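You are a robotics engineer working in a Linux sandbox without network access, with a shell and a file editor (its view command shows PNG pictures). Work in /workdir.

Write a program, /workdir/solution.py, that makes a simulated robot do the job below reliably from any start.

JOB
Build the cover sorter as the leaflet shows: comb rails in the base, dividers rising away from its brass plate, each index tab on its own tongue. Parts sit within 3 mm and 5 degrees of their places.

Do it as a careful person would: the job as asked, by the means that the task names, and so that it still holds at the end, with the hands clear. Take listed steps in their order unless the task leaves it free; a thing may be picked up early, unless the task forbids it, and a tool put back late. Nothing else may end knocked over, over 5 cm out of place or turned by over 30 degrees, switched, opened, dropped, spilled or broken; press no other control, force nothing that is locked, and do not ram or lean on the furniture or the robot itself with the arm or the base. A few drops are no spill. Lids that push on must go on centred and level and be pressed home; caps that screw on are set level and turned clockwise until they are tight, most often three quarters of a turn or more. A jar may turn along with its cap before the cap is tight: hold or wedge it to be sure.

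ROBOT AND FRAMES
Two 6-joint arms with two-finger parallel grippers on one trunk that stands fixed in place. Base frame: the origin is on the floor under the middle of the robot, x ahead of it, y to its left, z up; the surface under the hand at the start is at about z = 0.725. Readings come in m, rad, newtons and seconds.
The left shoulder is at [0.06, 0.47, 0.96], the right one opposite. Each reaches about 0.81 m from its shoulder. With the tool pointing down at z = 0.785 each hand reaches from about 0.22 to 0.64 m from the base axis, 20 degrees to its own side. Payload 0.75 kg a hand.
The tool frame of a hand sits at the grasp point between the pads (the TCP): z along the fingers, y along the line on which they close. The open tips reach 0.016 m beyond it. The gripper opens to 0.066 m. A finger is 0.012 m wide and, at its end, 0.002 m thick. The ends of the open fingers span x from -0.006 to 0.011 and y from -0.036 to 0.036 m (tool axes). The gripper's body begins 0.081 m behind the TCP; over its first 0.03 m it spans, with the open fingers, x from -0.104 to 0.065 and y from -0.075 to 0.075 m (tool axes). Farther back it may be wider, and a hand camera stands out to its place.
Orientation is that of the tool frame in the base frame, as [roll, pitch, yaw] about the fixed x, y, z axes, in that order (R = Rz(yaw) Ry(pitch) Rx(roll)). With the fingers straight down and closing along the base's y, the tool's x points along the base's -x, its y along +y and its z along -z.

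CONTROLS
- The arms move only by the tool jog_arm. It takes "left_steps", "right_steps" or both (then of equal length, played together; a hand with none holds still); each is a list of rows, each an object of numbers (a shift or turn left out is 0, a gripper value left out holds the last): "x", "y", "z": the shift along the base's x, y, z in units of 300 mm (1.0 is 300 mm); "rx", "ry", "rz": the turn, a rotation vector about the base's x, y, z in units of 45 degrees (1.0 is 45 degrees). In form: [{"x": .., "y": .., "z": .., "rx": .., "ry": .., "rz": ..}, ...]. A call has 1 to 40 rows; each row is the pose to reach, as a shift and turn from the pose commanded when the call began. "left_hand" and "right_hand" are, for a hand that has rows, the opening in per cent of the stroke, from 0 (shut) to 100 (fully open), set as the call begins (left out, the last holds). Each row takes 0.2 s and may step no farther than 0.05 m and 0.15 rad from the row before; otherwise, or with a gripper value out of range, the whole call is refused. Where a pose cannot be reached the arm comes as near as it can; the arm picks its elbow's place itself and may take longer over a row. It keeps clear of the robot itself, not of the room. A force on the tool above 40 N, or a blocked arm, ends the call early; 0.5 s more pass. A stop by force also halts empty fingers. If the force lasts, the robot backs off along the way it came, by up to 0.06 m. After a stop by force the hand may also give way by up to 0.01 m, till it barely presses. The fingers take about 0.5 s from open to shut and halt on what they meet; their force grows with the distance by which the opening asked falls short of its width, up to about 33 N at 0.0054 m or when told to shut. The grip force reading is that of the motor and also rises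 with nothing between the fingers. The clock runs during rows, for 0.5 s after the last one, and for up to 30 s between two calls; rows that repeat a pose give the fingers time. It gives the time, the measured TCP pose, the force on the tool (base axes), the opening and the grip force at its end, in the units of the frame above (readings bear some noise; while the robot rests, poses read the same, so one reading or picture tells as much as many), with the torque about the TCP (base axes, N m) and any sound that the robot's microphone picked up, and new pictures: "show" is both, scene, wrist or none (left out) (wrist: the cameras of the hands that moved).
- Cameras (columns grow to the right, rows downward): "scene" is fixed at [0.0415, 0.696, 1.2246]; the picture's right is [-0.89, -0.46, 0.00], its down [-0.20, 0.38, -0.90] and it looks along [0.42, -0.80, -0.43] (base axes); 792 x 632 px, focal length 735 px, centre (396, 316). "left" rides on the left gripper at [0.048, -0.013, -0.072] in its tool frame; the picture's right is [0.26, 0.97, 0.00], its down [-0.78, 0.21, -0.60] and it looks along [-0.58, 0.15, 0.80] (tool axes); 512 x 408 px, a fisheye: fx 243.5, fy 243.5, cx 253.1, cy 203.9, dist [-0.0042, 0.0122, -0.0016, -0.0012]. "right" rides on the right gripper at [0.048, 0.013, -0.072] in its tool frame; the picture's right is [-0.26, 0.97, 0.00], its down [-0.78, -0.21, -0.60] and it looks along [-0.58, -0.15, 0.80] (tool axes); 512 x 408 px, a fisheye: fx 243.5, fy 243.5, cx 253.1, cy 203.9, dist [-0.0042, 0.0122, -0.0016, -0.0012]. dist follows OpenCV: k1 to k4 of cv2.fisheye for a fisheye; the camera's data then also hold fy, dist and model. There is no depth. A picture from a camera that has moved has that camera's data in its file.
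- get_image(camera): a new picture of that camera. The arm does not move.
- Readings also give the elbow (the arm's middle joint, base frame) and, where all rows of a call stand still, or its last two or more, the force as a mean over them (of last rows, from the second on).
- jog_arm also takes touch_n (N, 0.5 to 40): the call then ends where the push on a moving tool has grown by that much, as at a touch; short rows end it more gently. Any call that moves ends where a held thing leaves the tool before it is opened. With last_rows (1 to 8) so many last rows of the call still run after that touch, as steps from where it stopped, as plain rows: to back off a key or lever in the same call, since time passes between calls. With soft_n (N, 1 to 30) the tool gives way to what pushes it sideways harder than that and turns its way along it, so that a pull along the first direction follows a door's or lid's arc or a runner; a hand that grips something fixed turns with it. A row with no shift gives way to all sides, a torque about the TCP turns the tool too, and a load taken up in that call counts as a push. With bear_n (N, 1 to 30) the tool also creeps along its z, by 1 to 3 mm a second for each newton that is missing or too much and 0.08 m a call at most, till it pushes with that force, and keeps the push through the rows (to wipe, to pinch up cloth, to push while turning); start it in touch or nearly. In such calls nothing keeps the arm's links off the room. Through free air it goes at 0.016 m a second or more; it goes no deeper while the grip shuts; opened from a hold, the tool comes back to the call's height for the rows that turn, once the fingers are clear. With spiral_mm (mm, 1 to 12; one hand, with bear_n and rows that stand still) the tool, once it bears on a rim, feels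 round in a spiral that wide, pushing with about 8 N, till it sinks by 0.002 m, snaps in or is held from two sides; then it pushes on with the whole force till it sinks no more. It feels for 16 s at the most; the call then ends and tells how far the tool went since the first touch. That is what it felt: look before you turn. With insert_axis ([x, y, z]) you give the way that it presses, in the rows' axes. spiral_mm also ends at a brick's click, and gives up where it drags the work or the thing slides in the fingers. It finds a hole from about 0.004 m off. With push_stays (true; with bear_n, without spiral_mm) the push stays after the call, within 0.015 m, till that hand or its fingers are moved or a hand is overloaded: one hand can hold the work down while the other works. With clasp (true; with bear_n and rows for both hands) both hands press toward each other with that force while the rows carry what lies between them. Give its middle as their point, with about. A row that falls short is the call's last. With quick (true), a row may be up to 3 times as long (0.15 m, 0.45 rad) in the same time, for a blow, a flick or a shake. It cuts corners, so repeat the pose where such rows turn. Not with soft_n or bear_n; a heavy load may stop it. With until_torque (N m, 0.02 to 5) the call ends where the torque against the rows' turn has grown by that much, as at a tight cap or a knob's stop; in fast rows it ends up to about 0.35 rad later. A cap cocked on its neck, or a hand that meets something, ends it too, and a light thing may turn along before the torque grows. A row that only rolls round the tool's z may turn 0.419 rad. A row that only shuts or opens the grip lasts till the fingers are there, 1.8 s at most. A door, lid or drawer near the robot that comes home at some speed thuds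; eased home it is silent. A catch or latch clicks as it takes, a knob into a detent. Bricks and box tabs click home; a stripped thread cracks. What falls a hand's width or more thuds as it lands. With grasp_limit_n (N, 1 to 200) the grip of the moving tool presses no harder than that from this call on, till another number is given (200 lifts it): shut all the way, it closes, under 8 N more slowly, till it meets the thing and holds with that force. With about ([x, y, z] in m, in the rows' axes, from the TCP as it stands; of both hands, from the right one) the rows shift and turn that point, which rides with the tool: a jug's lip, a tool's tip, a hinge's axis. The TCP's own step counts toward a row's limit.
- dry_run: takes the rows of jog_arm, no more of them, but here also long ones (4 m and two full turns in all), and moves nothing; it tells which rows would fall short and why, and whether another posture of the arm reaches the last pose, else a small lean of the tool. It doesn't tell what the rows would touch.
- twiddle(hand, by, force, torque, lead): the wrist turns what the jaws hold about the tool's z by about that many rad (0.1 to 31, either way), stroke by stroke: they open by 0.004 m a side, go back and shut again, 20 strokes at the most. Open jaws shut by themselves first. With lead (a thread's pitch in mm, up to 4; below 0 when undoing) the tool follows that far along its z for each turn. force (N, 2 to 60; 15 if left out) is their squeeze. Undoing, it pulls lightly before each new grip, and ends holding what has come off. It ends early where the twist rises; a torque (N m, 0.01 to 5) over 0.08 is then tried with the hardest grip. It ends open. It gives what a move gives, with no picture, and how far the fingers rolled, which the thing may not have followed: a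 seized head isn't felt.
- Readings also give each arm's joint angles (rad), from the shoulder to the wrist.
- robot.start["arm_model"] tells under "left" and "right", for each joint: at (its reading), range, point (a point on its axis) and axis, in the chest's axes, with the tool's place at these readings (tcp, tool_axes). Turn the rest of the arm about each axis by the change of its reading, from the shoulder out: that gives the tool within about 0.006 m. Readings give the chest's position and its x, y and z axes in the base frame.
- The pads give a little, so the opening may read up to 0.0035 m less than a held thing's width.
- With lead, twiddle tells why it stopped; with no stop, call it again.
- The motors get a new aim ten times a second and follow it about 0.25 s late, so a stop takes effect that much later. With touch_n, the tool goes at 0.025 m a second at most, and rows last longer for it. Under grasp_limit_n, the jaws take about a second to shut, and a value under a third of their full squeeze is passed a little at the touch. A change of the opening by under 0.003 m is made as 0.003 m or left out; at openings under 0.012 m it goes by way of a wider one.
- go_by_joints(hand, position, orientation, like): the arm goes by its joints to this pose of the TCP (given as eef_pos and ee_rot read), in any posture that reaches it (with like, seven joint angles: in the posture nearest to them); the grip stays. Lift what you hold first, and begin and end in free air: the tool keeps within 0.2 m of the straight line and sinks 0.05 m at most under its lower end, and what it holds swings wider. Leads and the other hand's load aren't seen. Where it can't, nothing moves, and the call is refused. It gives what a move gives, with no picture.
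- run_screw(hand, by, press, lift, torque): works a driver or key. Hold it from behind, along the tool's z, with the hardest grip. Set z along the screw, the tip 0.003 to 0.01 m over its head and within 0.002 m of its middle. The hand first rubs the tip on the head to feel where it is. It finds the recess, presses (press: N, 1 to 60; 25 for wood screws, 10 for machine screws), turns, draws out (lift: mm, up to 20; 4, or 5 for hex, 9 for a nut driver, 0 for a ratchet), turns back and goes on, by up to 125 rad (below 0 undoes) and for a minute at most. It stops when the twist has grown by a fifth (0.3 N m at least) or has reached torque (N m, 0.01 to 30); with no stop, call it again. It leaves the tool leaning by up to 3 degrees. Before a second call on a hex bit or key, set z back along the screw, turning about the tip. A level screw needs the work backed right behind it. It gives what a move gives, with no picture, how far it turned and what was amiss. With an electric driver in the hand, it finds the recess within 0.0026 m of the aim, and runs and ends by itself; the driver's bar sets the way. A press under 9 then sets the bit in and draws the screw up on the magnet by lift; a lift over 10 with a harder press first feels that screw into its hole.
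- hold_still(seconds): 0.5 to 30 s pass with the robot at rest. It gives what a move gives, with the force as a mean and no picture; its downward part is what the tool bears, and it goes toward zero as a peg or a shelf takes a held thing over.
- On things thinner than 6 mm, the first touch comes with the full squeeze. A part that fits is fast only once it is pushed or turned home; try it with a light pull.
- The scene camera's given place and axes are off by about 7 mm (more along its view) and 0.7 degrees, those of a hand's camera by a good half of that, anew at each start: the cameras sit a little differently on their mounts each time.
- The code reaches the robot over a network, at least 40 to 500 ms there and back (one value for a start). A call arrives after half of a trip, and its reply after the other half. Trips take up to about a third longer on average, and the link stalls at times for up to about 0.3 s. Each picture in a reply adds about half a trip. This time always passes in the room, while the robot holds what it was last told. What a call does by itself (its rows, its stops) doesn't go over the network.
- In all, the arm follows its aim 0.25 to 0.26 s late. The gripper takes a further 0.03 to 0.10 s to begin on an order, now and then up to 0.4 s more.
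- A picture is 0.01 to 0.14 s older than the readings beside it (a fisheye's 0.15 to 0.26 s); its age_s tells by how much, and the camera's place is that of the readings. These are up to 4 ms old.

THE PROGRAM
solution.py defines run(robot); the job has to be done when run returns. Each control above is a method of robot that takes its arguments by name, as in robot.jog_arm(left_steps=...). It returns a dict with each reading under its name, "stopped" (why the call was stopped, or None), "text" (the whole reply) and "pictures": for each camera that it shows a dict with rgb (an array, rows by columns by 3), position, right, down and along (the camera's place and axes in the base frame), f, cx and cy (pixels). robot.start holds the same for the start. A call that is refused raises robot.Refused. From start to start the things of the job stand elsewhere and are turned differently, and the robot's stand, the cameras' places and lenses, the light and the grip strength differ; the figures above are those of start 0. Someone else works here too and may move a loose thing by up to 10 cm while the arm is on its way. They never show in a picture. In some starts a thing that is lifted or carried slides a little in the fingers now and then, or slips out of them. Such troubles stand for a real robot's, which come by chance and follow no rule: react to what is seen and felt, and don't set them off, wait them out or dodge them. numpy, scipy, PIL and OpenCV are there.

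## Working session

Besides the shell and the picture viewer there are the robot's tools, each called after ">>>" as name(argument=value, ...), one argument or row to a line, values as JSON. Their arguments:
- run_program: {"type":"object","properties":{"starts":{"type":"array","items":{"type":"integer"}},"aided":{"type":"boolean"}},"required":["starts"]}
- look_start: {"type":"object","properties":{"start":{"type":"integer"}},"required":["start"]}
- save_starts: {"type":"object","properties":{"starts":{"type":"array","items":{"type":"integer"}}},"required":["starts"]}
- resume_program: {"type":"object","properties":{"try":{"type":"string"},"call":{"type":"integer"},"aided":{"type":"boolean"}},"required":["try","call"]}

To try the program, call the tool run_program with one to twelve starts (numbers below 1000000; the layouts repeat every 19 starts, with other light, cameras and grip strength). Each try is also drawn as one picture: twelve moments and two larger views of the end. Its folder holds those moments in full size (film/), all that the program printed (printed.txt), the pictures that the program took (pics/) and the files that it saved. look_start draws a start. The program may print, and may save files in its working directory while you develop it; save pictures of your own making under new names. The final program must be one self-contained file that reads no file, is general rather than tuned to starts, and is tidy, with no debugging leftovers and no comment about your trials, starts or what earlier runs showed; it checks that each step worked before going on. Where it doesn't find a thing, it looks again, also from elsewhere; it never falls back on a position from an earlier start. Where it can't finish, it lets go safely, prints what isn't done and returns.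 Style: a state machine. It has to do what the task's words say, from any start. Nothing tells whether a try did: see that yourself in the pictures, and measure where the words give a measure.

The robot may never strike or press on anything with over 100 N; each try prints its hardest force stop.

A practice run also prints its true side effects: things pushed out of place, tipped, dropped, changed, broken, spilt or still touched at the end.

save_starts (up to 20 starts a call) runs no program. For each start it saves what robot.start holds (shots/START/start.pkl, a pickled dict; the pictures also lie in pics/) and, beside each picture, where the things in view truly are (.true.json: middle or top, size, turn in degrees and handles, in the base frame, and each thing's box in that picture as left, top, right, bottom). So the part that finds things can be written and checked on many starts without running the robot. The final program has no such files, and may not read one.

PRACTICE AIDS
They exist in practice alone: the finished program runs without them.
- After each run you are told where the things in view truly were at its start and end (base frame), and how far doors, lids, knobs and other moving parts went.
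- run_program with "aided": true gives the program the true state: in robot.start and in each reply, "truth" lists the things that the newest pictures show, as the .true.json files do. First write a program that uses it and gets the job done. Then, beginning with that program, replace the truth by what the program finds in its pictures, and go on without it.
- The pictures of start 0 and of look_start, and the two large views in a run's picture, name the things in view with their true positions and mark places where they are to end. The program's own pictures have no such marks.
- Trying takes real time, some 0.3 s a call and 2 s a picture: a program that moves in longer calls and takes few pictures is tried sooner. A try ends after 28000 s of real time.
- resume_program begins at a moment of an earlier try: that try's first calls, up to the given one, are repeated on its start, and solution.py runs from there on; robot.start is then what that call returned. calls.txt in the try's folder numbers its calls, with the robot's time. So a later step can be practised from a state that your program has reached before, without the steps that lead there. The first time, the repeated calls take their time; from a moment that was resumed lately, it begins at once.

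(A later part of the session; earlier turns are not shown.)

```bash
cd /workdir; cat src/c_arms.py src/e_motion.py
```

```text
# --------------------------------------------------------------------------------------
# Arms. Joint vectors are (waist, shoulder, elbow, forearm roll, wrist pitch, wrist roll);
# the kinematics take one vector or a whole array of them.
# --------------------------------------------------------------------------------------
JOINTS = [0, 1, 3, 4, 5, 6]
JOINT_AXES = (2, 1, 1, 0, 1, 0)
JOINT_ZEROS = np.array([0, 0, -np.pi / 2, 0, 0, 0])
LINKS = np.array([(0, 0, 0), (0.05955, 0, 0.3), (0.3, 0, 0), (0, 0, 0), (0, 0, 0), (0.2, 0, 0)])
UPPER_ARM, FOREARM, HAND_LENGTH = np.linalg.norm(LINKS[[1, 2, 5]], axis=1)
LIMIT_MARGINS = np.array([0.06, 0.015, 0.06, 0.06, 0.06, 0.06])
FULL_OPENING = 0.066
TOOL_IN_WRIST = np.array([[0, 0, 1], [0, 1, 0], [-1, 0, 0]], float)

# One finger, with y measured outward from its pad: two convex pieces, and its straight edges,
# each with the side from which it is seen.
FINGER_PIECES = (
    np.array([(8.6, 0, 16), (8.2, 2, 16), (-1.7, 0, 16), (-1.7, 2, 16), (18, 6, -37), (18, 24, -33),
              (-28, 7.2, -56), (-14, 24, -35)]) / 1000,
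    np.array([(18, 6, -37), (18, 26, -34), (25, 7, -43), (25, 28, -43), (28.5, 7, -50), (28.5, 30, -50),
              (27, 7, -58), (27, 31, -58), (-28, 7.2, -56), (-21, 8, -80), (18, 8, -80), (18, 38, -80),
              (-21, 38, -80)]) / 1000,
)
FINGER_EDGES = np.array([
    [(8.6, 3.0, 13.5), (14.9, 17.1, -18.3), (1, 0, 0)],
    [(9.1, 0.2, 13.0), (14.2, 3.5, -16.0), (1, 0, 0)],
    [(-2.9, 0.3, 12.1), (-22.6, 5.7, -41.7), (0, -1, 0)],
    [(7.0, -0.1, 15.6), (0.0, -0.1, 15.7), (0, -1, 0)],
]) / 1000
# The gripper's bar, its fisheye, the mount opposite, and its motor.
HAND_BOXES = np.array([
    [(-30, -75, -111), (30, 75, -81)], [(30, -32, -115), (66, 32, -62)],
    [(-106, -23, -135), (-30, 23, -81)], [(-35, -45, -230), (35, 45, -111)],
]) / 1000
# The controller keeps balls round the hand (x, y, z, radius) off a box round the robot's stand (front, side, top).
HAND_BALLS = np.array([(0, 0, 0, 30), (-61, 0, -134, 66), (0, 25, -15, 31), (0, -25, -15, 31), (-20, 0, -87, 85)]) / 1000
STAND = (0.168, 0.246, 0.826)


def room_to_stand(tools):
    centres = transform_by_each(tools.reshape(-1, 4, 4), HAND_BALLS[:, :3])
    outside = np.linalg.norm(np.maximum(np.abs(centres) - STAND, 0), axis=2)
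    return (outside - HAND_BALLS[:, 3] - 0.015).min(axis=1).reshape(tools.shape[:-2])


def hand_points(opening):
    """Points on a hand, each with the room that it needs."""
    tip, root = FINGER_PIECES[0][:4], FINGER_PIECES[0][4:]
    tip, root = np.r_[tip, [(tip[1] + tip[3]) / 2]], np.r_[root, [(root[1] + root[3]) / 2]]
    finger = np.concatenate([tip + part * (root - tip) for part in np.linspace(0, 1, 13)] + [FINGER_PIECES[1]])
    finger = finger + EY * opening / 2
    groups = [(finger, 0.001), (finger * (1, -1, 1), 0.001), (np.outer((-0.14, -0.17, -0.2, -0.23), EZ), 0.05)]
    for low, high in HAND_BOXES[:3]:
        axes = [np.linspace(a, b, 2 + int((b - a) / 0.016)) for a, b in zip(low, high)]
        points = np.stack(np.meshgrid(*axes), axis=-1).reshape(-1, 3)
        groups.append((points[((points[:, :2] == high[:2]).any(axis=1)) | (points[:, :2] == low[:2]).any(axis=1)
                              | (points[:, 2] == high[2])], 0.007))
    return np.concatenate([np.c_[points, np.full(len(points), room)] for points, room in groups])


def finger_pieces(opening):
    return [(piece + EY * opening / 2) * (1, side, 1) for side in (-1, 1) for piece in FINGER_PIECES]


def finger_shape(opening):
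    shape = Shape()
    for side in (-1, 1):
        for start, end, normal in (FINGER_EDGES + np.outer((1, 1, 0), EY * opening / 2)) * (1, side, 1):
            shape.add_edge(start, end, normal, normal)
    return shape.finish()


def axis_rotation(axis, angles):
    """Rotation matrices about x, y or z (0, 1, 2)."""
    a, b = (axis + 1) % 3, (axis + 2) % 3
    matrix = np.zeros(np.shape(angles) + (3, 3))
    matrix[..., axis, axis] = 1
    matrix[..., a, a] = matrix[..., b, b] = np.cos(angles)
    matrix[..., b, a] = np.sin(angles)
    matrix[..., a, b] = -matrix[..., b, a]
    return matrix


def tool_pose(position, heading, lean=0.0):
    """A tool that points down with its camera side toward a heading, then leans its tips that way."""
    return pose(position, axis_rotation(2, heading) @ axis_rotation(1, -lean) @ np.diag((1.0, -1.0, -1.0)))


class Arm:
    """One arm's kinematics and its latest readings."""

    def __init__(self, name, start):
        self.name = name
        model = start["arm_model"][name]
        self.limits = np.array(model["range"])[JOINTS]
        self.shoulder = np.add(start["chest position"], model["point"][1])
        self.side = np.sign(self.shoulder[1])
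        mirror = model["axis"][0][2]
        self.signs = np.array([mirror, 1, 1, mirror, 1, mirror])
        self.read(start)

    def chain(self, joints):
        """The tool's pose, and each joint's axis and a point on it."""
        shape = np.shape(joints)[:-1]
        tool, axes, points = np.zeros(shape + (4, 4)), np.empty(shape + (6, 3)), np.empty(shape + (6, 3))
        frame, place = np.eye(3), self.shoulder
        for k, axis in enumerate(JOINT_AXES):
            frame = frame @ axis_rotation(axis, joints[..., k] + JOINT_ZEROS[k])
            axes[..., k, :], points[..., k, :] = frame[..., axis], place
            place = place + frame @ LINKS[k]
        tool[..., :3, :3], tool[..., :3, 3], tool[..., 3, 3] = frame @ TOOL_IN_WRIST, place, 1
        return tool, axes, points

    def forward(self, joints):
        return self.chain(joints)[0]

    def wrist(self, tool):
        """From the shoulder to the wrist."""
        return tool[..., :3, 3] - HAND_LENGTH * tool[..., :3, 2] - self.shoulder

    def solve(self, tool):
        """The joints for a tool pose, with the elbow up; out of reach, the arm points at it."""
        wrist = self.wrist(tool)
        span = np.linalg.norm(wrist, axis=-1)
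        joints = np.empty(np.shape(span) + (6,))
        joints[..., 0] = np.arctan2(wrist[..., 1], wrist[..., 0])
        dip = -np.arcsin(wrist[..., 2] / span)
        upper, fore = (np.arccos(np.clip((a * a + span * span - b * b) / (2 * a * span), -1, 1))
                       for a, b in ((UPPER_ARM, FOREARM), (FOREARM, UPPER_ARM)))
        joints[..., 1] = dip - upper + np.arctan2(LINKS[1, 2], LINKS[1, 0])
        joints[..., 2] = dip + fore - joints[..., 1] - JOINT_ZEROS[2]
        forearm = axis_rotation(2, joints[..., 0]) @ axis_rotation(1, dip + fore)
        rest = np.swapaxes(forearm, -1, -2) @ tool[..., :3, :3] @ TOOL_IN_WRIST.T
        joints[..., 3] = np.arctan2(rest[..., 1, 0], -rest[..., 2, 0])
        joints[..., 4] = np.arccos(np.clip(rest[..., 0, 0], -1, 1))
        joints[..., 5] = np.arctan2(rest[..., 0, 1], rest[..., 0, 2])
        return joints

    def leeway(self, joints, tools=None):
        """How far (rad) the joints are from a limit, a stretched elbow, a straight wrist or the robot's stand."""
        bend = joints[..., 2] + JOINT_ZEROS[2] + np.arctan2(LINKS[1, 2], LINKS[1, 0])
        to_limits = np.minimum(joints - self.limits[:, 0], self.limits[:, 1] - joints) - LIMIT_MARGINS
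        to_stand = 8 * room_to_stand(self.forward(joints) if tools is None else tools)
        return np.min([to_limits.min(axis=-1), bend - 0.36, 2.4 - bend, joints[..., 4] - 0.25,
                       2.0 - np.abs(joints[..., 3]), to_stand], axis=0)

    def raised(self, joints, rise):
        """The joints with the tool that much higher, and drawn in where it would be out of reach."""
        tool = pose(EZ * rise) @ self.forward(joints)
        wrist = self.wrist(tool)
        allowed = np.sqrt(max(0.58 ** 2 - wrist[2] ** 2, 0.04))
        tool[:2, 3] -= wrist[:2] * max(0, 1 - allowed / np.linalg.norm(wrist[:2]))
        solved = self.solve(tool)
        fits = self.leeway(solved) > -0.04 and np.abs(solved - joints)[3:].max() < 1.2
        return solved if fits else np.r_[solved[:3], joints[3:]]

    def mismatch(self, joints, target):
        """How far a pose is from the tool at these joints, and the Jacobian there."""
        tool, axes, points = self.chain(joints)
        error = np.r_[target[:3, 3] - tool[:3, 3], rotation_vector(target[:3, :3] @ tool[:3, :3].T)]
        return error, np.r_[np.cross(axes, tool[:3, 3] - points).T, axes.T]

    def loads(self, joints):
        """Roughly, the torque that the arm's own weight puts on each joint."""
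        tool, axes, points = self.chain(joints)
        hand = tool[..., :3, 3] - 0.11 * tool[..., :3, 2] - 0.01 * tool[..., :3, 0]
        loads = np.zeros(np.shape(joints))
        for last, mass, place in ((2, 0.6, points[..., 2, :]), (3, 0.5, points[..., 3, :]), (5, 0.9, hand)):
            levers = np.cross(axes, place[..., None, :] - points)[..., 2]
            loads[..., :last] -= 9.81 * mass * levers[..., :last]
        return loads

    def read(self, reply):
        """Take in a reply's readings; the joint angles are sharpened with the tool's pose."""
        joints = np.array(reply[self.name + "_joint angles"])[JOINTS] * self.signs
        tool = pose(reply[self.name + "_eef_pos"], Rotation.from_euler("xyz", reply[self.name + "_ee_rot"]).as_matrix())
        error, jacobian = self.mismatch(joints, tool)
        weighted = jacobian.T * np.repeat((1 / 0.00015, 1 / 0.0007), 3) ** 2
        self.joints = joints + np.linalg.solve(weighted @ jacobian + np.eye(6) / 0.0006 ** 2, weighted @ error)
        self.opening = reply[self.name + "_grip_width"]
        self.force = np.array(reply[self.name + "_wrist_force"])


# --------------------------------------------------------------------------------------
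# Motion. A joint rests within a band round its aim; the aim is led by that much.
# --------------------------------------------------------------------------------------
SAG_UNLOADED = np.array([0, 0.005, 0, 0, -0.001, 0])
SAG_PER_LOAD = np.array([0, 0.0024, 0.0017, 0, 0.009, 0])
BAND_UNLOADED = np.array([0.0022, 0.0056, 0.003, 0.0025, 0.003, 0.0025])
BAND_PER_LOAD = np.array([0, 0.0018, 0.001, 0, 0.003, 0])
LONGEST_SPAN = 0.602
JOINT_STEPS = np.array([0.05, 0.055, 0.08, 0.12, 0.11, 0.13])


class Drive:
    """Moves one arm through jog_arm and keeps track of what was commanded."""

    def __init__(self, robot, arm, listener):
        self.robot, self.arm, self.listener = robot, arm, listener
        self.command = arm.forward(arm.joints)
        self.in_step = False
        self.trim = np.zeros((2, 6))
        self.last_run = np.zeros(6)

    def aim(self):
        return self.arm.solve(self.command)

    def band(self, joints):
        """The leads with which the joints slide backward and forward."""
        loads = self.arm.loads(joints)
        sag, width = SAG_UNLOADED + SAG_PER_LOAD * loads, BAND_UNLOADED + BAND_PER_LOAD * np.abs(loads)
        return self.trim[0] - sag - width, self.trim[1] - sag + width

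    def get_in_step(self):
        """Make the commanded pose a known one; only in free air."""
        target = self.arm.forward(self.arm.joints + np.mean(self.band(self.arm.joints), axis=0))
        like = np.insert(self.arm.joints * self.arm.signs, 2, 0)
        self.listener(self.robot.go_by_joints(
            hand=self.arm.name, position=target[:3, 3].tolist(), like=like.tolist(),
            orientation=Rotation.from_matrix(target[:3, :3]).as_euler("xyz").tolist()))
        self.command, self.in_step = target, True

    def send(self, aims, hold=1, opening=None, show=None):
        """Command these joint vectors one after the other. Returns the reply of the last call."""
        poses, last = [], self.command
        for target in self.arm.forward(np.array(aims)):
            wrist = self.arm.wrist(target)
            target[:3, 3] -= wrist * max(0, 1 - LONGEST_SPAN / np.linalg.norm(wrist))
            poses += between(last, target, 0.045, 0.14)
            last = target
        poses += [last] * hold
        while poses:
            count = next((k for k, target in enumerate(poses[:40]) if turn_between(self.command, target) > 2.8), 40)
            batch, poses = poses[:count], poses[count:]
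            arguments = {self.arm.name + "_steps": [self._row(target) for target in batch]}
            if opening is not None:
                arguments[self.arm.name + "_hand"] = float(np.clip(100 * opening / FULL_OPENING, 0, 100))
            if show and not poses:
                arguments["show"] = show
            reply = self.robot.jog_arm(**arguments)
            self.command = batch[-1]
            self.listener(reply)
            if reply["stopped"] or "out of reach" in reply["text"]:
                self.command, self.in_step = self.arm.forward(self.arm.joints), False
                break
        return reply

    def _row(self, target):
        shift = (target[:3, 3] - self.command[:3, 3]) / 0.3
        turn = rotation_vector(target[:3, :3] @ self.command[:3, :3].T) / (np.pi / 4)
        return dict(zip(("x", "y", "z", "rx", "ry", "rz"), np.r_[shift, turn].tolist()))

    def follow(self, path, steady=False, **options):
        """Lead the joints along a path of readings.

        A steady move carries on with the leads that the last one left, so pushes add up;
        any other starts afresh, and learns from where the joints come to rest.
        """
        first, last, aims, run = self.arm.joints, self.arm.joints, [], np.zeros(6)
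        backward, forward = self.band(last)
        share = (self.aim() - last - backward) / (forward - backward)
        least, most = 0, 1
        if steady:
            least = np.where(self.last_run < -0.001, share, np.minimum(0, share))
            most = np.where(self.last_run > 0.001, share, np.maximum(1, share))
        for joints in path:
            step, last = joints - last, joints
            run = np.where(step * run < 0, 0, run) + step
            share = np.clip(share + step / 0.003, np.minimum(least, most), np.maximum(least, most))
            backward, forward = self.band(joints)
            aims.append(joints + backward + share * (forward - backward))
        reply = self.send(aims, **options)
        self.last_run = np.where((self.arm.joints - first) * run > 0, self.arm.joints - first, 0)
        if self.in_step and not steady:
            miss = np.clip(last - self.arm.joints, -0.006, 0.006)
            self.trim += 0.15 * miss * np.array([run < -0.015, run > 0.015])
        return reply

    def back_off(self, shift, **options):
        """Shift the tool, whether or not the commanded pose is known."""
        self.send([self.arm.solve(pose(shift) @ self.command)], **options)

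    def relax(self, **options):
        """Aim at where the arm is, so that it presses on nothing."""
        self.last_run = np.zeros(6)
        return self.send([self.arm.joints + np.mean(self.band(self.arm.joints), axis=0)], **options)
```

```bash
cd /workdir; cat src/d_world.py
```

```text
# --------------------------------------------------------------------------------------
# The world: one Kalman filter over the arms' errors and the poses of all things
# --------------------------------------------------------------------------------------
OFFSET_SPREAD = (0.025, 0.018, 0.02, 0.055, 0.035, 0.045)
SAG_SPREAD = (1e-6, 0.0015, 0.001, 0.012, 0.02, 1e-6)
PLAY_SPREAD = np.array((0.0012, 0.0015, 0.0012, 0.003, 0.003, 0.002))
READING_SPREAD = 0.0004
MOUNT_SPREAD = (0.0035, 0.0035, 0.0045, 0.004, 0.004, 0.004)
TRIPOD_SPREAD = (0.005, 0.005, 0.009, 0.009, 0.009, 0.009)
EDGE_SPREAD, EDGE_LEEWAY = 1e-7, 0.0
FEWEST_POINTS = 9


def on_table(shift, turn):
    """The spreads of a thing that stands on the table."""
    return (shift, shift, 1e-4, 5e-4, 5e-4, turn)


class Body:
    """A frame that rides on a parent (a hand, another body or the room), maybe with a shape."""

    def __init__(self, name, shape, local, parent, slots):
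        self.name, self.shape, self.local, self.parent, self.slots = name, shape, local, parent, slots
        self.present = False

    def pose(self):
        return self.local if self.parent is None else self.parent.pose() @ self.local

    def twists(self, size):
        """How each entry of the filter's state moves this body."""
        twists = np.zeros((6, size)) if self.parent is None else self.parent.twists(size)
        twists[:, self.slots] += frame_twists(self.pose())
        return twists

    def shift(self, change):
        self.local = self.local @ nudge(change[self.slots])

    def corners(self):
        return transform(self.pose(), self.shape.corners())

    def root(self):
        return self.parent.root() if isinstance(self.parent, Body) else self

    def rides_on(self, frame):
        return self is frame or isinstance(self.parent, Body) and self.parent.rides_on(frame)


class Hand:
    """Where a tool truly is: the arm's readings plus each joint's offset, sag and play."""

    def __init__(self, arm, slots):
        self.arm, self.name, self.slots = arm, arm.name, slots
        self.local = np.zeros(18)
        self.camera = self.fingers = self.drive = None
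        self.take_reading()

    def take_reading(self):
        self.joints = self.arm.joints
        self.loads = self.arm.loads(self.joints)
        self._chain = (None, None)

    def error(self, joints=None):
        """True minus read joint angles, here or at other joint angles."""
        loads = self.loads if joints is None else self.arm.loads(joints)
        return self.local[:6] + self.local[6:12] * loads + self.local[12:]

    def joints_for(self, tools):
        """The readings at which the tool truly has these poses."""
        joints = self.arm.solve(tools)
        return joints - self.error(joints - self.error())

    def poses_at(self, joints):
        return self.arm.forward(joints + self.error(joints))

    def chain(self):
        if self._chain[0] is not self.local:
            self._chain = (self.local, self.arm.chain(self.joints + self.error()))
        return self._chain[1]

    def pose(self):
        return self.chain()[0]

    def pieces(self):
        """Convex pieces that cover the hand and its arm, in the room."""
        tool, _, points = self.chain()
        boxes = [np.array(list(product(*box.T))) for box in HAND_BOXES]
        cube = np.array(list(product((-0.04, 0.04), repeat=3)))
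        return ([transform(tool, piece) for piece in finger_pieces(self.arm.opening) + boxes]
                + [np.r_[a + cube, b + cube] for a, b in zip(points[1:3], points[2:4])])

    def twists(self, size):
        _, axes, points = self.chain()
        joint_twists = np.r_[np.cross(points, axes).T, axes.T]
        twists = np.zeros((6, size))
        twists[:, self.slots] = np.hstack([joint_twists, joint_twists * self.loads, joint_twists])
        return twists

    def shift(self, change):
        self.local = self.local + change[self.slots]


class Sighting:
    """The edge points of some bodies that a camera ought to see, and where in the picture."""

    def __init__(self, picture, camera, bodies, hiders, spacing=3.0):
        self.picture, self.camera, self.bodies = picture, camera, bodies
        eye = camera.pose()
        found = [np.zeros((0, 8))]
        for number, body in enumerate(bodies):
            shape, place = body.shape, body.pose()
            seen_from = inverse(eye) @ place
            facing, points = shape.seen_from(inverse(seen_from)[:3, 3])
            chosen = np.flatnonzero(facing)
            pixels = picture.project(transform(seen_from, points[chosen]))
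            further = picture.project(transform(seen_from, points[chosen] + 1e-4 * shape.directions[chosen]))
            apart = np.linalg.norm(further - pixels, axis=1) / 1e-4 * shape.strides[chosen]
            chosen = chosen[(apart >= spacing) & (picture.lookup(picture.usable, pixels) > 0)]
            found.append(np.c_[transform(place, points[chosen]), shape.directions[chosen] @ place[:3, :3].T,
                               np.full(len(chosen), number), shape.edges[chosen]])
        found = np.concatenate(found)
        for hider in hiders:
            into = inverse(hider.pose())
            found = found[~hider.shape.hides(transform(into, eye[:3, 3]), transform(into, found[:, :3]))]
        self.owner = found[:, 6].astype(int)
        self.edge_starts = np.diff(found[:, 6:], axis=0, prepend=-1).any(axis=1)
        self.scale = picture.focal[0] / np.linalg.norm(found[:, :3] - eye[:3, 3], axis=1)
        self.agreement = np.zeros(len(found))
        self.local = np.zeros((len(found), 3))
        self.local_directions = np.zeros((len(found), 3))
        for number, body in enumerate(bodies):
            mine, place = self.owner == number, body.pose()
            self.local[mine] = transform(inverse(place), found[mine, :3])
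            self.local_directions[mine] = found[mine, 3:6] @ place[:3, :3]
        self.refresh()

    def refresh(self):
        """Project the points anew, and find how world twists move their pixels."""
        points, directions = np.zeros_like(self.local), np.zeros_like(self.local)
        for number, body in enumerate(self.bodies):
            mine, place = self.owner == number, body.pose()
            points[mine] = transform(place, self.local[mine])
            directions[mine] = self.local_directions[mine] @ place[:3, :3].T
        into = inverse(self.camera.pose())
        self.pixels = self.picture.project(transform(into, points))
        slopes = np.stack([self.picture.project(transform(into, points + 1e-5 * axis)) - self.pixels
                           for axis in np.eye(3)], axis=2) / 1e-5
        tangents = np.einsum("nij,nj->ni", slopes, directions)
        self.normals = tangents[:, ::-1] * (-1, 1) / (np.linalg.norm(tangents, axis=1, keepdims=True) + 1e-9)
        self.flow = np.concatenate([slopes, np.cross(points[:, None], slopes)], axis=2)

    def measure(self, reach, size):
        """How far off each point's edge is found, how clear it is, and how the filter's state moves the point."""
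        self.refresh()
        wrenches, eye = np.einsum("ni,nij->nj", self.normals, self.flow), self.camera.twists(size)
        jacobian = np.zeros((len(wrenches), size))
        for number, body in enumerate(self.bodies):
            jacobian[self.owner == number] = wrenches[self.owner == number] @ (body.twists(size) - eye)
        return *self.picture.find_edges(self.pixels, self.normals, reach), jacobian

    def crowded(self):
        """Points with another edge so close beside them that the two blur into one."""
        crowded = np.zeros(len(self.pixels), bool)
        if len(self.pixels) > 1:
            a, b = cKDTree(self.pixels).query_pairs(3.6, output_type="ndarray").T
            beside = np.abs(((self.pixels[a] - self.pixels[b]) * self.normals[a]).sum(axis=1))
            parallel = np.abs((self.normals[a] * self.normals[b]).sum(axis=1)) > 0.9
            close = parallel & (beside > 0.3) & (beside < 2.4)
            crowded[a[close]] = crowded[b[close]] = True
        return crowded


class World:
    def __init__(self, arms):
        self.covariance = np.zeros((0, 0))
        self.frames = []
        self.random = np.random.default_rng(0)
        self.hands = {}
        for name, arm in arms.items():
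            hand = Hand(arm, self._allot(np.r_[OFFSET_SPREAD, SAG_SPREAD, PLAY_SPREAD]))
            self.frames.append(hand)
            self.hands[name] = hand
            self.impose(hand, None, arm.forward(arm.joints), (0.004, 0.004, 0.005, 1, 1, 1))

    def _allot(self, spreads):
        size = len(self.covariance)
        self.covariance = np.pad(self.covariance, (0, len(spreads)))
        self.covariance[size:, size:] = np.diag(np.square(spreads))
        return slice(size, size + len(spreads))

    def add(self, name, shape, local, parent, spreads):
        body = Body(name, shape, local, parent, self._allot(spreads))
        self.frames.append(body)
        return body

    def solids(self):
        return [frame for frame in self.frames if isinstance(frame, Body) and frame.present and frame.root().present]

    def twists(self, frame):
        return frame.twists(len(self.covariance))

    def loosen(self, body, spreads):
        """The body may have moved by about this much, in its own axes."""
        self.covariance[body.slots, body.slots] += np.diag(np.square(spreads))

    def put(self, body, local, parent, spreads):
        """Forget what was known of a body and set it down anew."""
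        body.local, body.parent = local, parent
        self.covariance[body.slots] = 0
        self.covariance[:, body.slots] = 0
        self.loosen(body, spreads)

    def attach(self, body, parent):
        """From now on the body rides on another parent; it stays where it is."""
        place, moved_by = body.pose(), self.twists(body)
        if parent is not None:
            moved_by -= self.twists(parent)
        change = np.eye(len(self.covariance))
        change[body.slots] = np.linalg.solve(frame_twists(place), moved_by)
        self.covariance = change @ self.covariance @ change.T
        body.local, body.parent = place if parent is None else inverse(parent.pose()) @ place, parent

    def turn_frame(self, body, turn):
        """Describe a body that is the same after a turn by the turned frame."""
        change = np.eye(len(self.covariance))
        change[body.slots, body.slots] = np.kron(np.eye(2), turn[:3, :3].T)
        body.local, self.covariance = body.local @ turn, change @ self.covariance @ change.T

    def _own_moves(self, frame, relative_to):
        moved_by = self.twists(frame) - (0 if relative_to is None else self.twists(relative_to))
        return np.linalg.solve(frame_twists(frame.pose()), moved_by)

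    def spread(self, frame, relative_to=None):
        """How well a frame's pose is known, in its own axes."""
        moved_by = self._own_moves(frame, relative_to)
        return np.sqrt(np.diag(moved_by @ self.covariance @ moved_by.T))

    def impose(self, frame, relative_to, local, spreads):
        """Learn that a frame has this pose relative to another one (or the room), within these spreads."""
        off = inverse(frame.pose()) @ (local if relative_to is None else relative_to.pose() @ local)
        moved_by = self._own_moves(frame, relative_to)
        shared = moved_by @ self.covariance
        gain = np.linalg.solve(shared @ moved_by.T + np.diag(np.square(spreads)), shared).T
        self.restore(self.snapshot(), gain @ np.r_[off[:3, 3], rotation_vector(off)])
        self.covariance -= gain @ shared

    def take_readings(self):
        """A joint's play is partly forgotten as the arm moves."""
        for hand in self.hands.values():
            kept = np.exp(-np.abs(hand.arm.joints - hand.joints).max() / 0.3)
            play = slice(hand.slots.stop - 6, hand.slots.stop)
            hand.local = hand.local * np.r_[np.ones(12), np.full(6, kept)]
            self.covariance[play] *= kept
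            self.covariance[:, play] *= kept
            self.covariance[play, play] += np.diag((1 - kept ** 2) * PLAY_SPREAD ** 2)
            hand.take_reading()

    def snapshot(self):
        return [frame.local for frame in self.frames], self.covariance.copy()

    def restore(self, snapshot, change=None):
        """Go back to a snapshot, and then on by a change of the state."""
        for frame, local in zip(self.frames, snapshot[0]):
            frame.local = local
            if change is not None:
                frame.shift(change)
        self.covariance = snapshot[1].copy()

    def _sight(self, views, bodies):
        sightings = [Sighting(picture, camera, bodies, self.solids()) for picture, camera in views]
        return [sighting for sighting in sightings if len(sighting.pixels) >= FEWEST_POINTS]

    def _search(self, sightings):
        """The change of the state, within what is unknown, that lays the edges of one rigid piece on the pictures'."""
        moved_by = np.vstack([self.twists(sighting.bodies[0]) - self.twists(sighting.camera) for sighting in sightings])
        values, vectors = np.linalg.eigh(moved_by @ self.covariance @ moved_by.T)
        spreads = np.sqrt(np.maximum(values, 1e-16))
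        picks = [self.random.permutation(len(sighting.pixels))[:130] for sighting in sightings]
        flows = [sighting.flow[some] @ root
                 for sighting, some, root in zip(sightings, picks, np.split(vectors * spreads, len(sightings)))]
        stacked = np.concatenate(flows)
        _, sizes, directions = np.linalg.svd(stacked.reshape(-1, len(values)) / np.sqrt(len(stacked)), full_matrices=False)
        sizes, directions = sizes[:6], directions[:6]
        if sizes[0] < 0.6:
            return np.zeros(len(self.covariance))
        guesses = np.r_[np.zeros((1, 6)), 1.3 * self.random.standard_normal((int(min(3000, 60 + 25 * sizes[0] ** 2)), 6))]
        blur = max(1.0, sizes[0] / 4)
        while True:
            distance = np.hstack([
                sighting.picture.edge_distance(sighting.pixels[some] + np.tensordot(guesses @ directions, flow, (1, 2)),
                                               sighting.normals[some]) for sighting, some, flow in zip(sightings, picks, flows)])
            score = np.exp(-0.5 * (distance / blur) ** 2).mean(axis=1) - 0.006 * (guesses ** 2).sum(axis=1)
            guesses = guesses[np.argsort(-score)[:max(6, len(guesses) // 25)]]
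            if blur < 0.8:
                break
            steps = self.random.standard_normal((len(guesses) * 20, 6)) * np.minimum(0.7, 0.7 * blur / sizes)
            guesses = np.r_[guesses, np.repeat(guesses, 20, axis=0) + steps]
            blur *= 0.75
        return self.covariance @ moved_by.T @ (vectors / spreads) @ (guesses[0] @ directions)

    def _refine(self, sightings, prior, change, reaches):
        """Gauss-Newton on the edges, from a change of the prior. Returns the final change; the world is left there.

        Apart from the noise of its points, each edge may seem shifted as a whole by the light on it.
        """
        trust = np.concatenate([np.where(sighting.crowded(), 0.1, 1.0) / sighting.picture.spread ** 2 for sighting in sightings])
        scales = np.concatenate([sighting.scale for sighting in sightings])
        starts = np.flatnonzero(np.concatenate([sighting.edge_starts for sighting in sightings]))
        prior_information, firmness = np.linalg.inv(prior[1]), (EDGE_SPREAD * scales[starts]) ** -2
        for reach in reaches:
            self.restore(prior, change)
            offset, clarity, jacobian = (np.concatenate(column) for column in
                                         zip(*[sighting.measure(reach, len(change)) for sighting in sightings]))
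            step, both = np.zeros(len(change)), np.c_[jacobian, offset]
            for scale in (0.6 * reach, 0.4 * reach):
                weight = trust * clarity / (1 + ((offset - jacobian @ step) / scale) ** 2) ** 2
                by_edge = np.add.reduceat(weight[:, None] * both, starts)
                sums = both.T @ (weight[:, None] * both) - by_edge.T / (firmness + np.add.reduceat(weight, starts)) @ by_edge
                information = prior_information + sums[:-1, :-1]
                step = np.linalg.solve(information, sums[:-1, -1] - prior_information @ change)
            change = change + step
        self.restore(prior, change)
        covariance = np.linalg.inv(information)
        self.covariance = (covariance + covariance.T) / 2
        agreement = (np.abs(offset - jacobian @ step) < np.maximum(1.0, EDGE_LEEWAY * scales)) * np.minimum(1, 2 * clarity)
        for sighting, part in zip(sightings, np.split(agreement, np.cumsum([len(sighting.pixels) for sighting in sightings]))):
            sighting.agreement = part
        return change

    def _fit(self, views, piece):
        """Fit some bodies as one piece. Returns the change of the state and the sightings."""
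        prior, change = self.snapshot(), np.zeros(len(self.covariance))
        sightings = self._sight(views, piece)
        if sightings:
            change = self._search(sightings)
            self.restore(prior, change)
            sightings = self._sight(views, piece)
        return self._refine(sightings, prior, change, (3, 2, 2)) if sightings else change, sightings

    def _likeliest_fit(self, views, piece, frame, spreads):
        """Fit a piece as it stands and as if a frame had moved; that is believed only on clear evidence."""
        prior, best = self.snapshot(), None
        for scale in (0, 1, 2.5)[:1 if spreads is None else 3]:
            self.restore(prior)
            slack = np.zeros(6) if spreads is None else scale * np.array(spreads)
            self.loosen(frame, slack)
            change, sightings = self._fit(views, piece)
            evidence = sum((sighting.agreement - 0.4).sum() for sighting in sightings)
            doubt = 5 + 0.04 * min(400, sum(len(sighting.pixels) for sighting in sightings))
            if best is None or evidence > best[0] + doubt:
                best = (evidence, change, sightings, slack, self.snapshot())
        self.restore(best[-1])
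        return best[1:4]

    def observe(self, views, bodies, doubts=None, least=0.5):
        """Fit the bodies, one after the other and then together, to some pictures, and learn from that.

        A view is a picture and its camera. Doubts tell how far some frames may have moved unnoticed;
        such a frame is fitted in one piece with all that rides on it (a camera, with all that it sees).
        Returns for each body the share of its edges that were found in the best view, and the number of points there.
        """
        for hand in self.hands.values():
            play = slice(hand.slots.stop - 6, hand.slots.stop)
            self.covariance[play, play] += np.eye(6) * READING_SPREAD ** 2
        doubts, before, total = doubts or {}, self.snapshot(), np.zeros(len(self.covariance))
        pieces = {frame: [body for body in self.solids() if frame.shape is None or body.rides_on(frame)] for frame in doubts}
        order = sorted({*bodies, *doubts}, key=lambda frame: (
            0 if frame not in doubts else -1 if len(pieces[frame]) > 1 else 1, frame.slots.start))
        report, matched = {}, {picture: [] for picture, _ in views}
        for frame in order:
            prior = self.snapshot()
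            change, sightings, slack = self._likeliest_fit(views, pieces.get(frame, [frame]), frame, doubts.get(frame))
            fits = [(sighting.agreement.sum() / (len(sighting.pixels) + 2), len(sighting.pixels)) for sighting in sightings]
            report[frame] = max(fits, default=(0.0, 0))
            if report[frame][0] < least:
                self.restore(prior)
                continue
            total += change
            before[1][frame.slots, frame.slots] += np.diag(slack ** 2)
            for sighting, (share, _) in zip(sightings, fits):
                if share >= least and frame.shape is not None:
                    matched[sighting.picture].append(frame)
        sightings = [sighting for view in views for sighting in self._sight([view], matched[view[0]]) if len(order) > 1]
        if sightings:
            self._refine(sightings, before, total, (2, 2))
        return report
```

```bash
cd /workdir; cat src/h_kit.py src/i_station.py
```

```text
# --------------------------------------------------------------------------------------
# The kit in the world: its parts, where they are, and where they belong
# --------------------------------------------------------------------------------------
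SHIFT_ALLOWED, TURN_ALLOWED = 0.003, np.radians(5)
IN_RACK = (0.001, 0.001, 0.0003, 0.008, 0.001, 0.004)


class Part:
    """A part enters its place with two feet, 'span' apart; 'play' is how loosely it then sits."""

    def __init__(self, body, colour, grips=(), home=None, span=0.0, play=None):
        self.body, self.colour, self.grips, self.home, self.span, self.play = body, colour, grips, home, span, play
        self.is_tab = colour in TAB_COLOURS
        self.place = self.slot = self.lost_at = None


class Kit:
    def __init__(self, world):
        self.world = world
        self.base = self._body("base", base_shape())
        self.racks = (self._body("rail rack", block_shape(RAIL_RACK_SIZE)), self._body("divider rack", block_shape(DIVIDER_RACK_SIZE)))
        self.board = Part(self.base, "walnut")
        self.rails = [self._rail(side) for side in (-1, 1)]
        self.dividers = [self._divider(rank) for rank in range(7)]
        self.tabs = [self._tab(rank) for rank in range(1, 7)]
        for k, rail in enumerate(self.rails):
            self._pack(rail, self.racks[0], (k - 0.5) * RAIL_RACK_PITCH)
        for k, rank in enumerate(RACK_ORDER):
            self._pack(self.dividers[rank], self.racks[1], (k - 3) * DIVIDER_RACK_PITCH)

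    def _pack(self, part, rack, across):
        part.slot = Place(rack, pose((0, across, RACK_FLOOR)), rack.shape.bounds[1, 2] - RACK_FLOOR, toll=EASY)
        self.rest(part, part.slot, IN_RACK)

    def _body(self, name, shape):
        return self.world.add(name, shape, np.eye(4), None, np.full(6, 0.001))

    def _rail(self, side):
        (length, thickness, top), end_tooth = RAIL_SIZE, RAIL_SIZE[0] / 2 - 3 * SLOT_PITCH - SLOT_WIDTH / 2
        grips = plate_grips(top, thickness)
        for end in (-1, 1):
            grips += lying_grips(end * (length - end_tooth) / 2, top - 0.006, end_tooth, thickness, 65, NARROW_GAP)
        home = Place(self.base, upright(side * GROOVE_X, 0, BASE_SIZE[2] - GROOVE_DEPTH, np.pi / 2), GROOVE_DEPTH)
        return Part(self._body("comb rail", rail_shape()), "cherry", grips, home, length, (0.0004, 0.0004, 0.0002, 0.015, 0.001, 0.003))

    def _divider(self, rank):
        along, top, tongue = (rank - 3) * SLOT_PITCH, DIVIDER_HEIGHTS[rank], TONGUE_X[rank]
        grips = plate_grips(top, DIVIDER_THICKNESS)
        if tongue is not None:
            grips += lying_grips(tongue, top + 0.8 * TONGUE_HEIGHT, TONGUE_WIDTH, DIVIDER_THICKNESS, 55, TAKING_GAP)
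        slots = [(rail.body, (along, 0, RAIL_SIZE[2] - SLOT_DEPTH)) for rail in self.rails]
        home = Place(self.base, pose((0, along, BASE_SIZE[2])), 2 * SLOT_DEPTH, slots, either_way=tongue is None)
        return Part(self._body(f"divider {rank + 1}", divider_shape(rank)), "plywood", grips, home, 2 * GROOVE_X,
                    (0.0008, 0.0008, 0.0003, 0.015, 0.001, 0.004))

    def _tab(self, rank):
        colour, grips = TAB_COLOURS[rank], tab_grips() + toppled_tab_grips()
        home = Place(self.dividers[rank].body, pose((TONGUE_X[rank], 0, DIVIDER_HEIGHTS[rank])), TONGUE_HEIGHT)
        return Part(self._body(f"{colour} tab", block_shape(TAB_SIZE, TAB_RADIUS)), colour, grips, home, 0.0, (0.0004, 0.0004, 0.0003, 0.02, 0.01, 0.03))

    def in_order(self):
        """The leaflet's order: rails, dividers from the back, the three back tabs, the three front tabs.

        The rail farther from the left arm goes first, so that the other groove is free to hand it over in.
        """
        rails = sorted(self.rails, key=lambda rail: rail.home.pose()[1, 3])
        return rails + self.dividers[::-1] + self.tabs[3:] + self.tabs[:3]

    def to_do(self):
        return [part for part in self.in_order() if not self.sits(part)]

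    def plates_in(self, board):
        return [part for part in self.rails + self.dividers if part.body.parent is board]

    def loose_tabs(self):
        return [tab for tab in self.tabs if tab.lost_at is None and tab.body.parent in (None, self.base)]

    def rest(self, part, place, spreads, turn=EITHER_WAY[0]):
        """A part stands in a place; only a divider that waits there may be told from its half turn."""
        part.place, part.body.present = place, True
        self.world.put(part.body, place.local @ turn if part in self.dividers[1:] else place.local, place.parent, spreads)

    def lose(self, part):
        self.world.attach(part.body, None)
        part.place, part.lost_at, part.body.present = None, part.body.pose(), False

    def regain(self, part):
        """A part that was found stands in a seat, or else lies loose."""
        part.place, part.lost_at = Place(None, part.body.pose(), 0.0 if part.is_tab else part.home.depth), None
        for seat, turn in product([part.home] + self.free_seats(part), EITHER_WAY):
            off = inverse(seat.pose() @ turn) @ part.body.pose()
            leeway = (0.03 if seat.parent in self.racks else 0.003, 0.003, 0.003)
            if (np.abs(off[:3, 3]) < leeway).all() and turn_between(off, np.eye(4)) < 2 * TURN_ALLOWED:
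                part.place = seat
                self.world.attach(part.body, seat.parent)
                if part not in self.dividers[1:]:
                    self.world.turn_frame(part.body, turn)
                return
        place = resting_pose(part.body.shape, part.body.pose())
        if place is not None:
            self.world.put(part.body, place, None, in_own_axes(place, on_table(0.001, 0.02)))

    def sits(self, part):
        """Whether a part, as last seen, is at home."""
        if part.place is not part.home:
            return False
        middle = pose(part.body.shape.bounds.mean(axis=0))
        offs = [inverse(part.home.local @ turn @ middle) @ part.body.local @ middle for turn in part.home.turns]
        return any(np.linalg.norm(off[:3, 3]) < SHIFT_ALLOWED and turn_between(off, np.eye(4)) < TURN_ALLOWED for off in offs)

    def template(self, board):
        """What a rack or the base looks like from above, with the plates that are in it."""
        plates = self.plates_in(board)
        colour = plates[-1].colour if plates else self.board.colour
        return piece_template([(board.shape, np.eye(4))] + [(part.body.shape, part.body.local) for part in plates
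                                                            if part.colour == colour], colour)

    def free_seats(self, part):
        """The empty seats and rack slots of a part's fellows, in which it can wait to be gripped anew."""
        fellows = next(group for group in (self.rails, self.dividers, self.tabs) if part in group)
        seats = [fellow.home for fellow in fellows if fellow.home.parent.rides_on(self.base)]
        seats += [fellow.slot for fellow in fellows if fellow.slot and fellow.slot.parent.present]
        taken = [fellow.place for fellow in fellows] + [part.home]
        return [seat for seat in seats if seat not in taken]

    def apart_from_sorter(self, planner):
        return planner.obstacles([body for body in self.world.solids() if body.rides_on(self.base)])

    def built(self, base):
        """The shapes of the base with its rails and dividers, were it to stand at this pose."""
        return [(self.base.shape, base)] + [(part.body.shape, base @ part.home.local) for part in self.rails + self.dividers]


# --------------------------------------------------------------------------------------
# Siting: the base is slid to where the arms reach all its seats
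# --------------------------------------------------------------------------------------
def free_sites(kit, planner):
    """The poses to which the base can slide straight, tabs aside, and the room round it there."""
    here, outline = kit.base.pose(), kit.base.shape.points[kit.base.shape.strides >= 0.008]
    outline = outline[(outline[:, 2] > BASE_SIZE[2] - 0.001) & (np.abs(outline[:, :2]).max(axis=1) > 0.104)]
    sites = np.array([upright(here[0, 3] + 0.015 * ahead, here[1, 3] + 0.012 * aside, TABLE_Z, yaw_of(here) + 0.1 * turn)
                      for ahead, aside, turn in product(range(-16, 9), range(-6, 7), range(-2, 3))])
    front = transform_by_each(sites, outline)[..., 0].min(axis=1)
    sites = sites[front > min(planner.tabletop.edge, transform(here, outline)[:, 0].min() - 0.001)]
    obstacles = planner.obstacles([kit.base] + [part.body for part in kit.tabs + kit.plates_in(kit.base)])
    points = np.c_[outline, np.zeros(len(outline))]
    least = min(0.008, planner.clearance(here[None], points, obstacles)[0] - 0.001)
    for share in (0.25, 0.5, 0.75, 1.0):
        room = planner.clearance(here + share * (sites - here), points, obstacles)
        sites, room = sites[room > least], room[room > least]
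    return sites, room


def choose_site(kit, planner, reluctance):
    """The site at which what is left to do is easiest, if that outweighs the reluctance to slide."""
    def easiest(hand, part, home, start=None):
        """For each site, the cost of the best grip for a seat, and if given for a start as well."""
        total, tools = gather([grip for grip in part.grips if grip.cost < AWKWARD], "cost", "tool")
        for held in [(sites @ home)[:, None] @ tools] + ([] if start is None else [start @ tools]):
            total = total + shortfall(hand.arm.leeway(hand.arm.solve(held), held) - 0.04, 0.25)
        return total.min(axis=1)

    (sites, room), to_do, here = free_sites(kit, planner), kit.to_do(), kit.base.pose()
    left, right = planner.world.hands["left"], planner.world.hands["right"]
    costs = shortfall(room, AMPLE)
    for part in (part for part in kit.dividers if part in to_do):
        from_rack = [easiest(right, part, part.home.local @ turn, part.body.pose()) for turn in part.home.turns]
        costs += 0.5 * np.minimum(12, np.min(from_rack, axis=0))
    rail_homes = [rail.home.local for rail in kit.rails if rail in to_do]
    tab_homes = [divider.home.local @ tab.home.local for divider, tab in zip(kit.dividers[1:], kit.tabs) if tab in to_do]
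    for part, homes in ((kit.rails[0], rail_homes), (kit.tabs[0], tab_homes[:1] + tab_homes[1:][-1:])):
        if homes:
            by_left, by_right = ([easiest(hand, part, home) for home in homes] for hand in (left, right))
            handed_over = REGRIP + np.min(by_left, axis=0) + np.sum(by_right, axis=0)
            costs += np.minimum(50, np.min(by_left, axis=0) + np.minimum(np.max(by_left, axis=0), handed_over))
    slide = np.linalg.norm(sites[:, :2, 3] - here[:2, 3], axis=1) + 0.2 * np.linalg.norm(sites[:, :2, 0] - here[:2, 0], axis=1)
    best = np.argmin(costs + 3 * slide + reluctance * (slide > 0.001))
    return sites[best] if slide[best] > 0.001 else here


def slide_toward(kit, planner, site):
    """The move that slides the base to a site or part of the way, by a lip or else by a low plate."""
    here, grips = kit.base.pose(), lip_grips()
    for part in kit.plates_in(kit.base)[:3]:
        grips += [Grip(part.body.local @ grip.tool, grip.width, grip.cost + 40 * grip.tool[2, 3]) for grip in part.grips if grip.cost < 2.2]
    taking = planner.taking_costs(grips, here, 0.0, planner.obstacles([kit.base]))
    targets = [(Place(None, place, -HOVER), np.eye(4), 4.0 * thirds_left)
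               for thirds_left, place in enumerate(between(here, site, np.inf, np.inf, 3)[::-1])]
    return planner.best_move(grips, taking, targets, kit.apart_from_sorter(planner))


def tab_in_the_way(kit, planner, tab, site):
    """Whether a tab stands where the base will slide, or would be hard to take beside the built sorter."""
    outline = transform(tab.body.pose(), tab.body.shape.points)
    if any(kit.base.shape.distance(transform(inverse(step), outline), 0.02).min() < 0.015
           for step in between(kit.base.pose(), site, 0.01, 0.05)):
        return True
    now = planner.obstacles([tab.body])
    later = planner.obstacles([tab.body, kit.base] + [part.body for part in kit.plates_in(kit.base)]) + kit.built(site)
    before, after = (min(costs.min() for costs in planner.taking_costs(tab.grips, tab.body.pose(), HOVER, obstacles).values())
                     for obstacles in (now, later))
    return after > before + 0.5


def move_aside(kit, planner, tab, site):
    """The move that takes a tab to a spot clear of the base's way and of the built sorter."""
    now = planner.obstacles([tab.body])
    way = [(kit.base.shape, step) for step in between(kit.base.pose(), site, 0.03, 0.1)]
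    bare = len(kit.plates_in(kit.base)) <= len(kit.rails)
    on_base = [Place(kit.base, upright(0, 0, BASE_SIZE[2], yaw)) for yaw in np.arange(4) * np.pi / 4 if bare]
    return planner.next_move(tab, planner.spots(now + way + kit.built(site), 2), on_base, [])


# --------------------------------------------------------------------------------------
# The robot: its hands move, look, take and let go, and the world keeps up with them
# --------------------------------------------------------------------------------------
PARKED = {"left": tool_pose((0.29, 0.38, 1.03), np.pi), "right": tool_pose((0.33, -0.39, 1.05), np.pi)}
FINGER_SPREAD = (0.0002, 0.0002, 0.0002, 0.001, 0.001, 0.001)
# How a held part may move, in the tool's axes: between two looks, as the jaws shut, and when it slides.
SLIP_SPREAD = (0.0005, 0, 0.0005, 0, 0.005, 0)
GRASP_SPREAD = (0.0007, 0.003, 0.0003, 0.03, 0.005, 0.02)
IN_HAND = (0.003, 0.0002, 0.004, 0.002, 0.04, 0.002)
IN_SEAT = (0.002, 0.001, 0.002, 0.02, 0.015, 0.005)
LEANING = (0.0005, 0.0003, 0.0005, 0.02, 0.002, 0.002)
NUDGED = on_table(0.002, 0.015)
SEEING_RANGE = 0.5
# From this opening on, the camera looks along between the fingers, and they hide nothing of what they hold.
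WIDE_OPEN = 1


class Trouble(Exception):
    """A step did not work out; maybe a body was lost from sight."""

    def __init__(self, text, lost=None):
        super().__init__(text)
        self.lost = lost


class Shot:
    """A camera's picture; a hand's comes with the readings at which it was taken."""

    def __init__(self, camera, data):
        self.camera, self.hand, self.picture = camera, camera.parent, Picture(data)
        self.joints = self.hand and self.hand.arm.joints
        self.report = {}

    def placed(self):
        """The picture, with its camera where it is now thought to have been."""
        self.picture.eye = self.hand.poses_at(self.joints) @ self.camera.local if self.hand else self.camera.local
        return self.picture


class Station:
    def __init__(self, robot):
        self.robot = robot
        self.world = World({name: Arm(name, robot.start) for name in PARKED})
        self.planner = Planner(self.world)
        self.hands = list(self.world.hands.values())
        self.reply = robot.start
        for hand in self.hands:
            mount = inverse(hand.arm.forward(hand.joints)) @ Picture(robot.start["pictures"][hand.name]).given_pose
            hand.camera = self.world.add("camera", None, mount, hand, MOUNT_SPREAD)
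            hand.fingers = self.world.add("fingers", None, np.eye(4), hand, FINGER_SPREAD)
            hand.drive = Drive(robot, hand.arm, self.listen)
        self.scene = self.world.add("camera", None, Picture(robot.start["pictures"]["scene"]).given_pose, None, TRIPOD_SPREAD)

    def listen(self, reply):
        self.reply = reply
        for hand in self.hands:
            hand.arm.read(reply)
        self.world.take_readings()

    def held_by(self, hand):
        return [body for body in self.world.solids() if body.parent is hand]

    def follow(self, hand, path, **options):
        if not hand.drive.in_step:
            hand.drive.get_in_step()
        reply = hand.drive.follow(path, **options)
        if self.held_by(hand) and hand.arm.opening < 0.002:
            body = self.held_by(hand)[0]
            raise Trouble(f"the {body.name} has slipped out of the fingers", body)
        if not hand.drive.in_step:
            raise Trouble(f"the {hand.name} arm was stopped ({reply['stopped'] or 'out of reach'})")

    def guide(self, hand, tool, step=0.008, **options):
        """Move the tool along a straight line."""
        self.follow(hand, hand.joints_for(np.array(between(hand.pose(), tool, step, 0.05))), **options)

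    def outline(self, hand, opening=0.0):
        """Points on a hand and on what it holds, in the tool's frame, each with the room that it needs."""
        held = [transform(body.local, body.shape.points[body.shape.strides >= 0.004]) for body in self.held_by(hand)]
        return np.concatenate([hand_points(max(hand.arm.opening, opening))] + [np.c_[points, np.full(len(points), 0.002)] for points in held])

    def travel(self, hand, tool, **options):
        """Move the tool, and what it holds, over everything that is in the way."""
        corners, room = self.planner.route(hand, hand.joints_for(tool), self.outline(hand, options.get("opening") or 0.0),
                                           self.planner.obstacles(self.held_by(hand)))
        if room < -AMPLE:
            raise Trouble(f"the {hand.name} hand has no free way")
        path = [hand.arm.joints]
        for corner in corners:
            start = path[-1]
            shares = np.linspace(0, 1, 3 + int(1.3 * np.abs((corner - start) / JOINT_STEPS).max()))[1:]
            path += [start + (corner - start) * share * share * (3 - 2 * share) for share in shares]
        self.follow(hand, path[1:], **options)

    def descend_on(self, board, hand, tool, **options):
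        """Travel to a pose among what stands on a board, after a look from above it: the board may have been moved."""
        top = max((body.corners()[:, 2].max() for body in self.world.solids() if body.rides_on(board)), default=TABLE_Z)
        rise = top - transform(tool, self.outline(hand)[:, :3])[:, 2].min()
        if rise > 0:
            self.travel(hand, hand.poses_at(hand.arm.raised(hand.joints_for(tool), rise + 0.01)), **options)
            self.look(hand)
        self.travel(hand, tool, **options)

    def park(self, hand):
        if np.linalg.norm(hand.pose()[:3, 3] - PARKED[hand.name][:3, 3]) > 0.04:
            self.travel(hand, PARKED[hand.name])

    def make_way_for(self, hand):
        for other in self.hands:
            if other is not hand:
                self.park(other)

    def _take(self, name, camera):
        data = (self.reply.get("pictures") or {}).get(name)
        return Shot(camera, data or self.robot.get_image(camera=name)["pictures"][name])

    def shoot(self, hand, show="wrist"):
        """Take a picture at rest; the empty fingers in it tell how the camera sits."""
        if not hand.drive.in_step:
            hand.drive.get_in_step()
        hand.drive.send([hand.drive.aim()], hold=0, show=show)
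        shot = self._take(hand.name, hand.camera)
        if not self.held_by(hand):
            hand.fingers.shape = finger_shape(hand.arm.opening)
            self.world.observe([(shot.picture, hand.camera)], [hand.fingers])
        unhidden = [body for body in self.held_by(hand) if hand.arm.opening > WIDE_OPEN]
        shot.picture.blot([transform(inverse(hand.camera.local), piece) for piece in finger_pieces(hand.arm.opening)],
                          [transform(inverse(hand.camera.pose()), body.corners()) for body in unhidden])
        return shot

    def shoot_scene(self):
        shot = self._take("scene", self.scene)
        shot.picture.blot([transform(inverse(self.scene.local), piece) for hand in self.hands for piece in hand.pieces()])
        self.world.loosen(self.scene, np.full(6, 1e-4))
        return shot

    @contextmanager
    def back_at(self, shot):
        """For a while, the world's arm stands as it did for a shot."""
        arm = (shot.hand or self.hands[0]).arm
        now, arm.joints = arm.joints, shot.joints if shot.hand else arm.joints
        self.world.take_readings()
        yield
        arm.joints = now
        self.world.take_readings()

    def study(self, shots, bodies, doubts=None, least=0.5):
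        """Learn where some bodies are from a shot, new or old, and maybe the scene camera's of that moment."""
        with self.back_at(shots[0]):
            return self.world.observe([(shot.picture, shot.camera) for shot in shots], bodies, doubts, least)

    def nearby(self, shot):
        eye = shot.placed().eye[:3, 3]
        return [body for body in self.world.solids() if np.linalg.norm(body.pose()[:3, 3] - eye) < SEEING_RANGE]

    def look(self, hand, needed=None, doubts=None):
        """Learn from new pictures. What is needed or in doubt is also sought a little way off; the first has to be seen.

        A laden board that is in plain view has to fit, too.
        """
        shot, needed = self.shoot(hand, "both"), needed or {}
        for body in self.held_by(hand):
            self.world.loosen(body, in_own_axes(body.local, SLIP_SPREAD))
        shot.report = self.study([shot, self.shoot_scene()], self.nearby(shot), {**(doubts or {}), **needed})
        boards = [body.root() for body in self.world.solids() if body.root() is not body]
        for body in sorted(shot.report, key=lambda body: body.slots.start):
            share, count = shot.report[body]
            if body in needed and share < (0.3 if body.parent is hand else 0.5) or body in boards and count >= 100 and share < 0.4:
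                raise Trouble(f"the {body.name} is not where it should be", body)
        return shot
```

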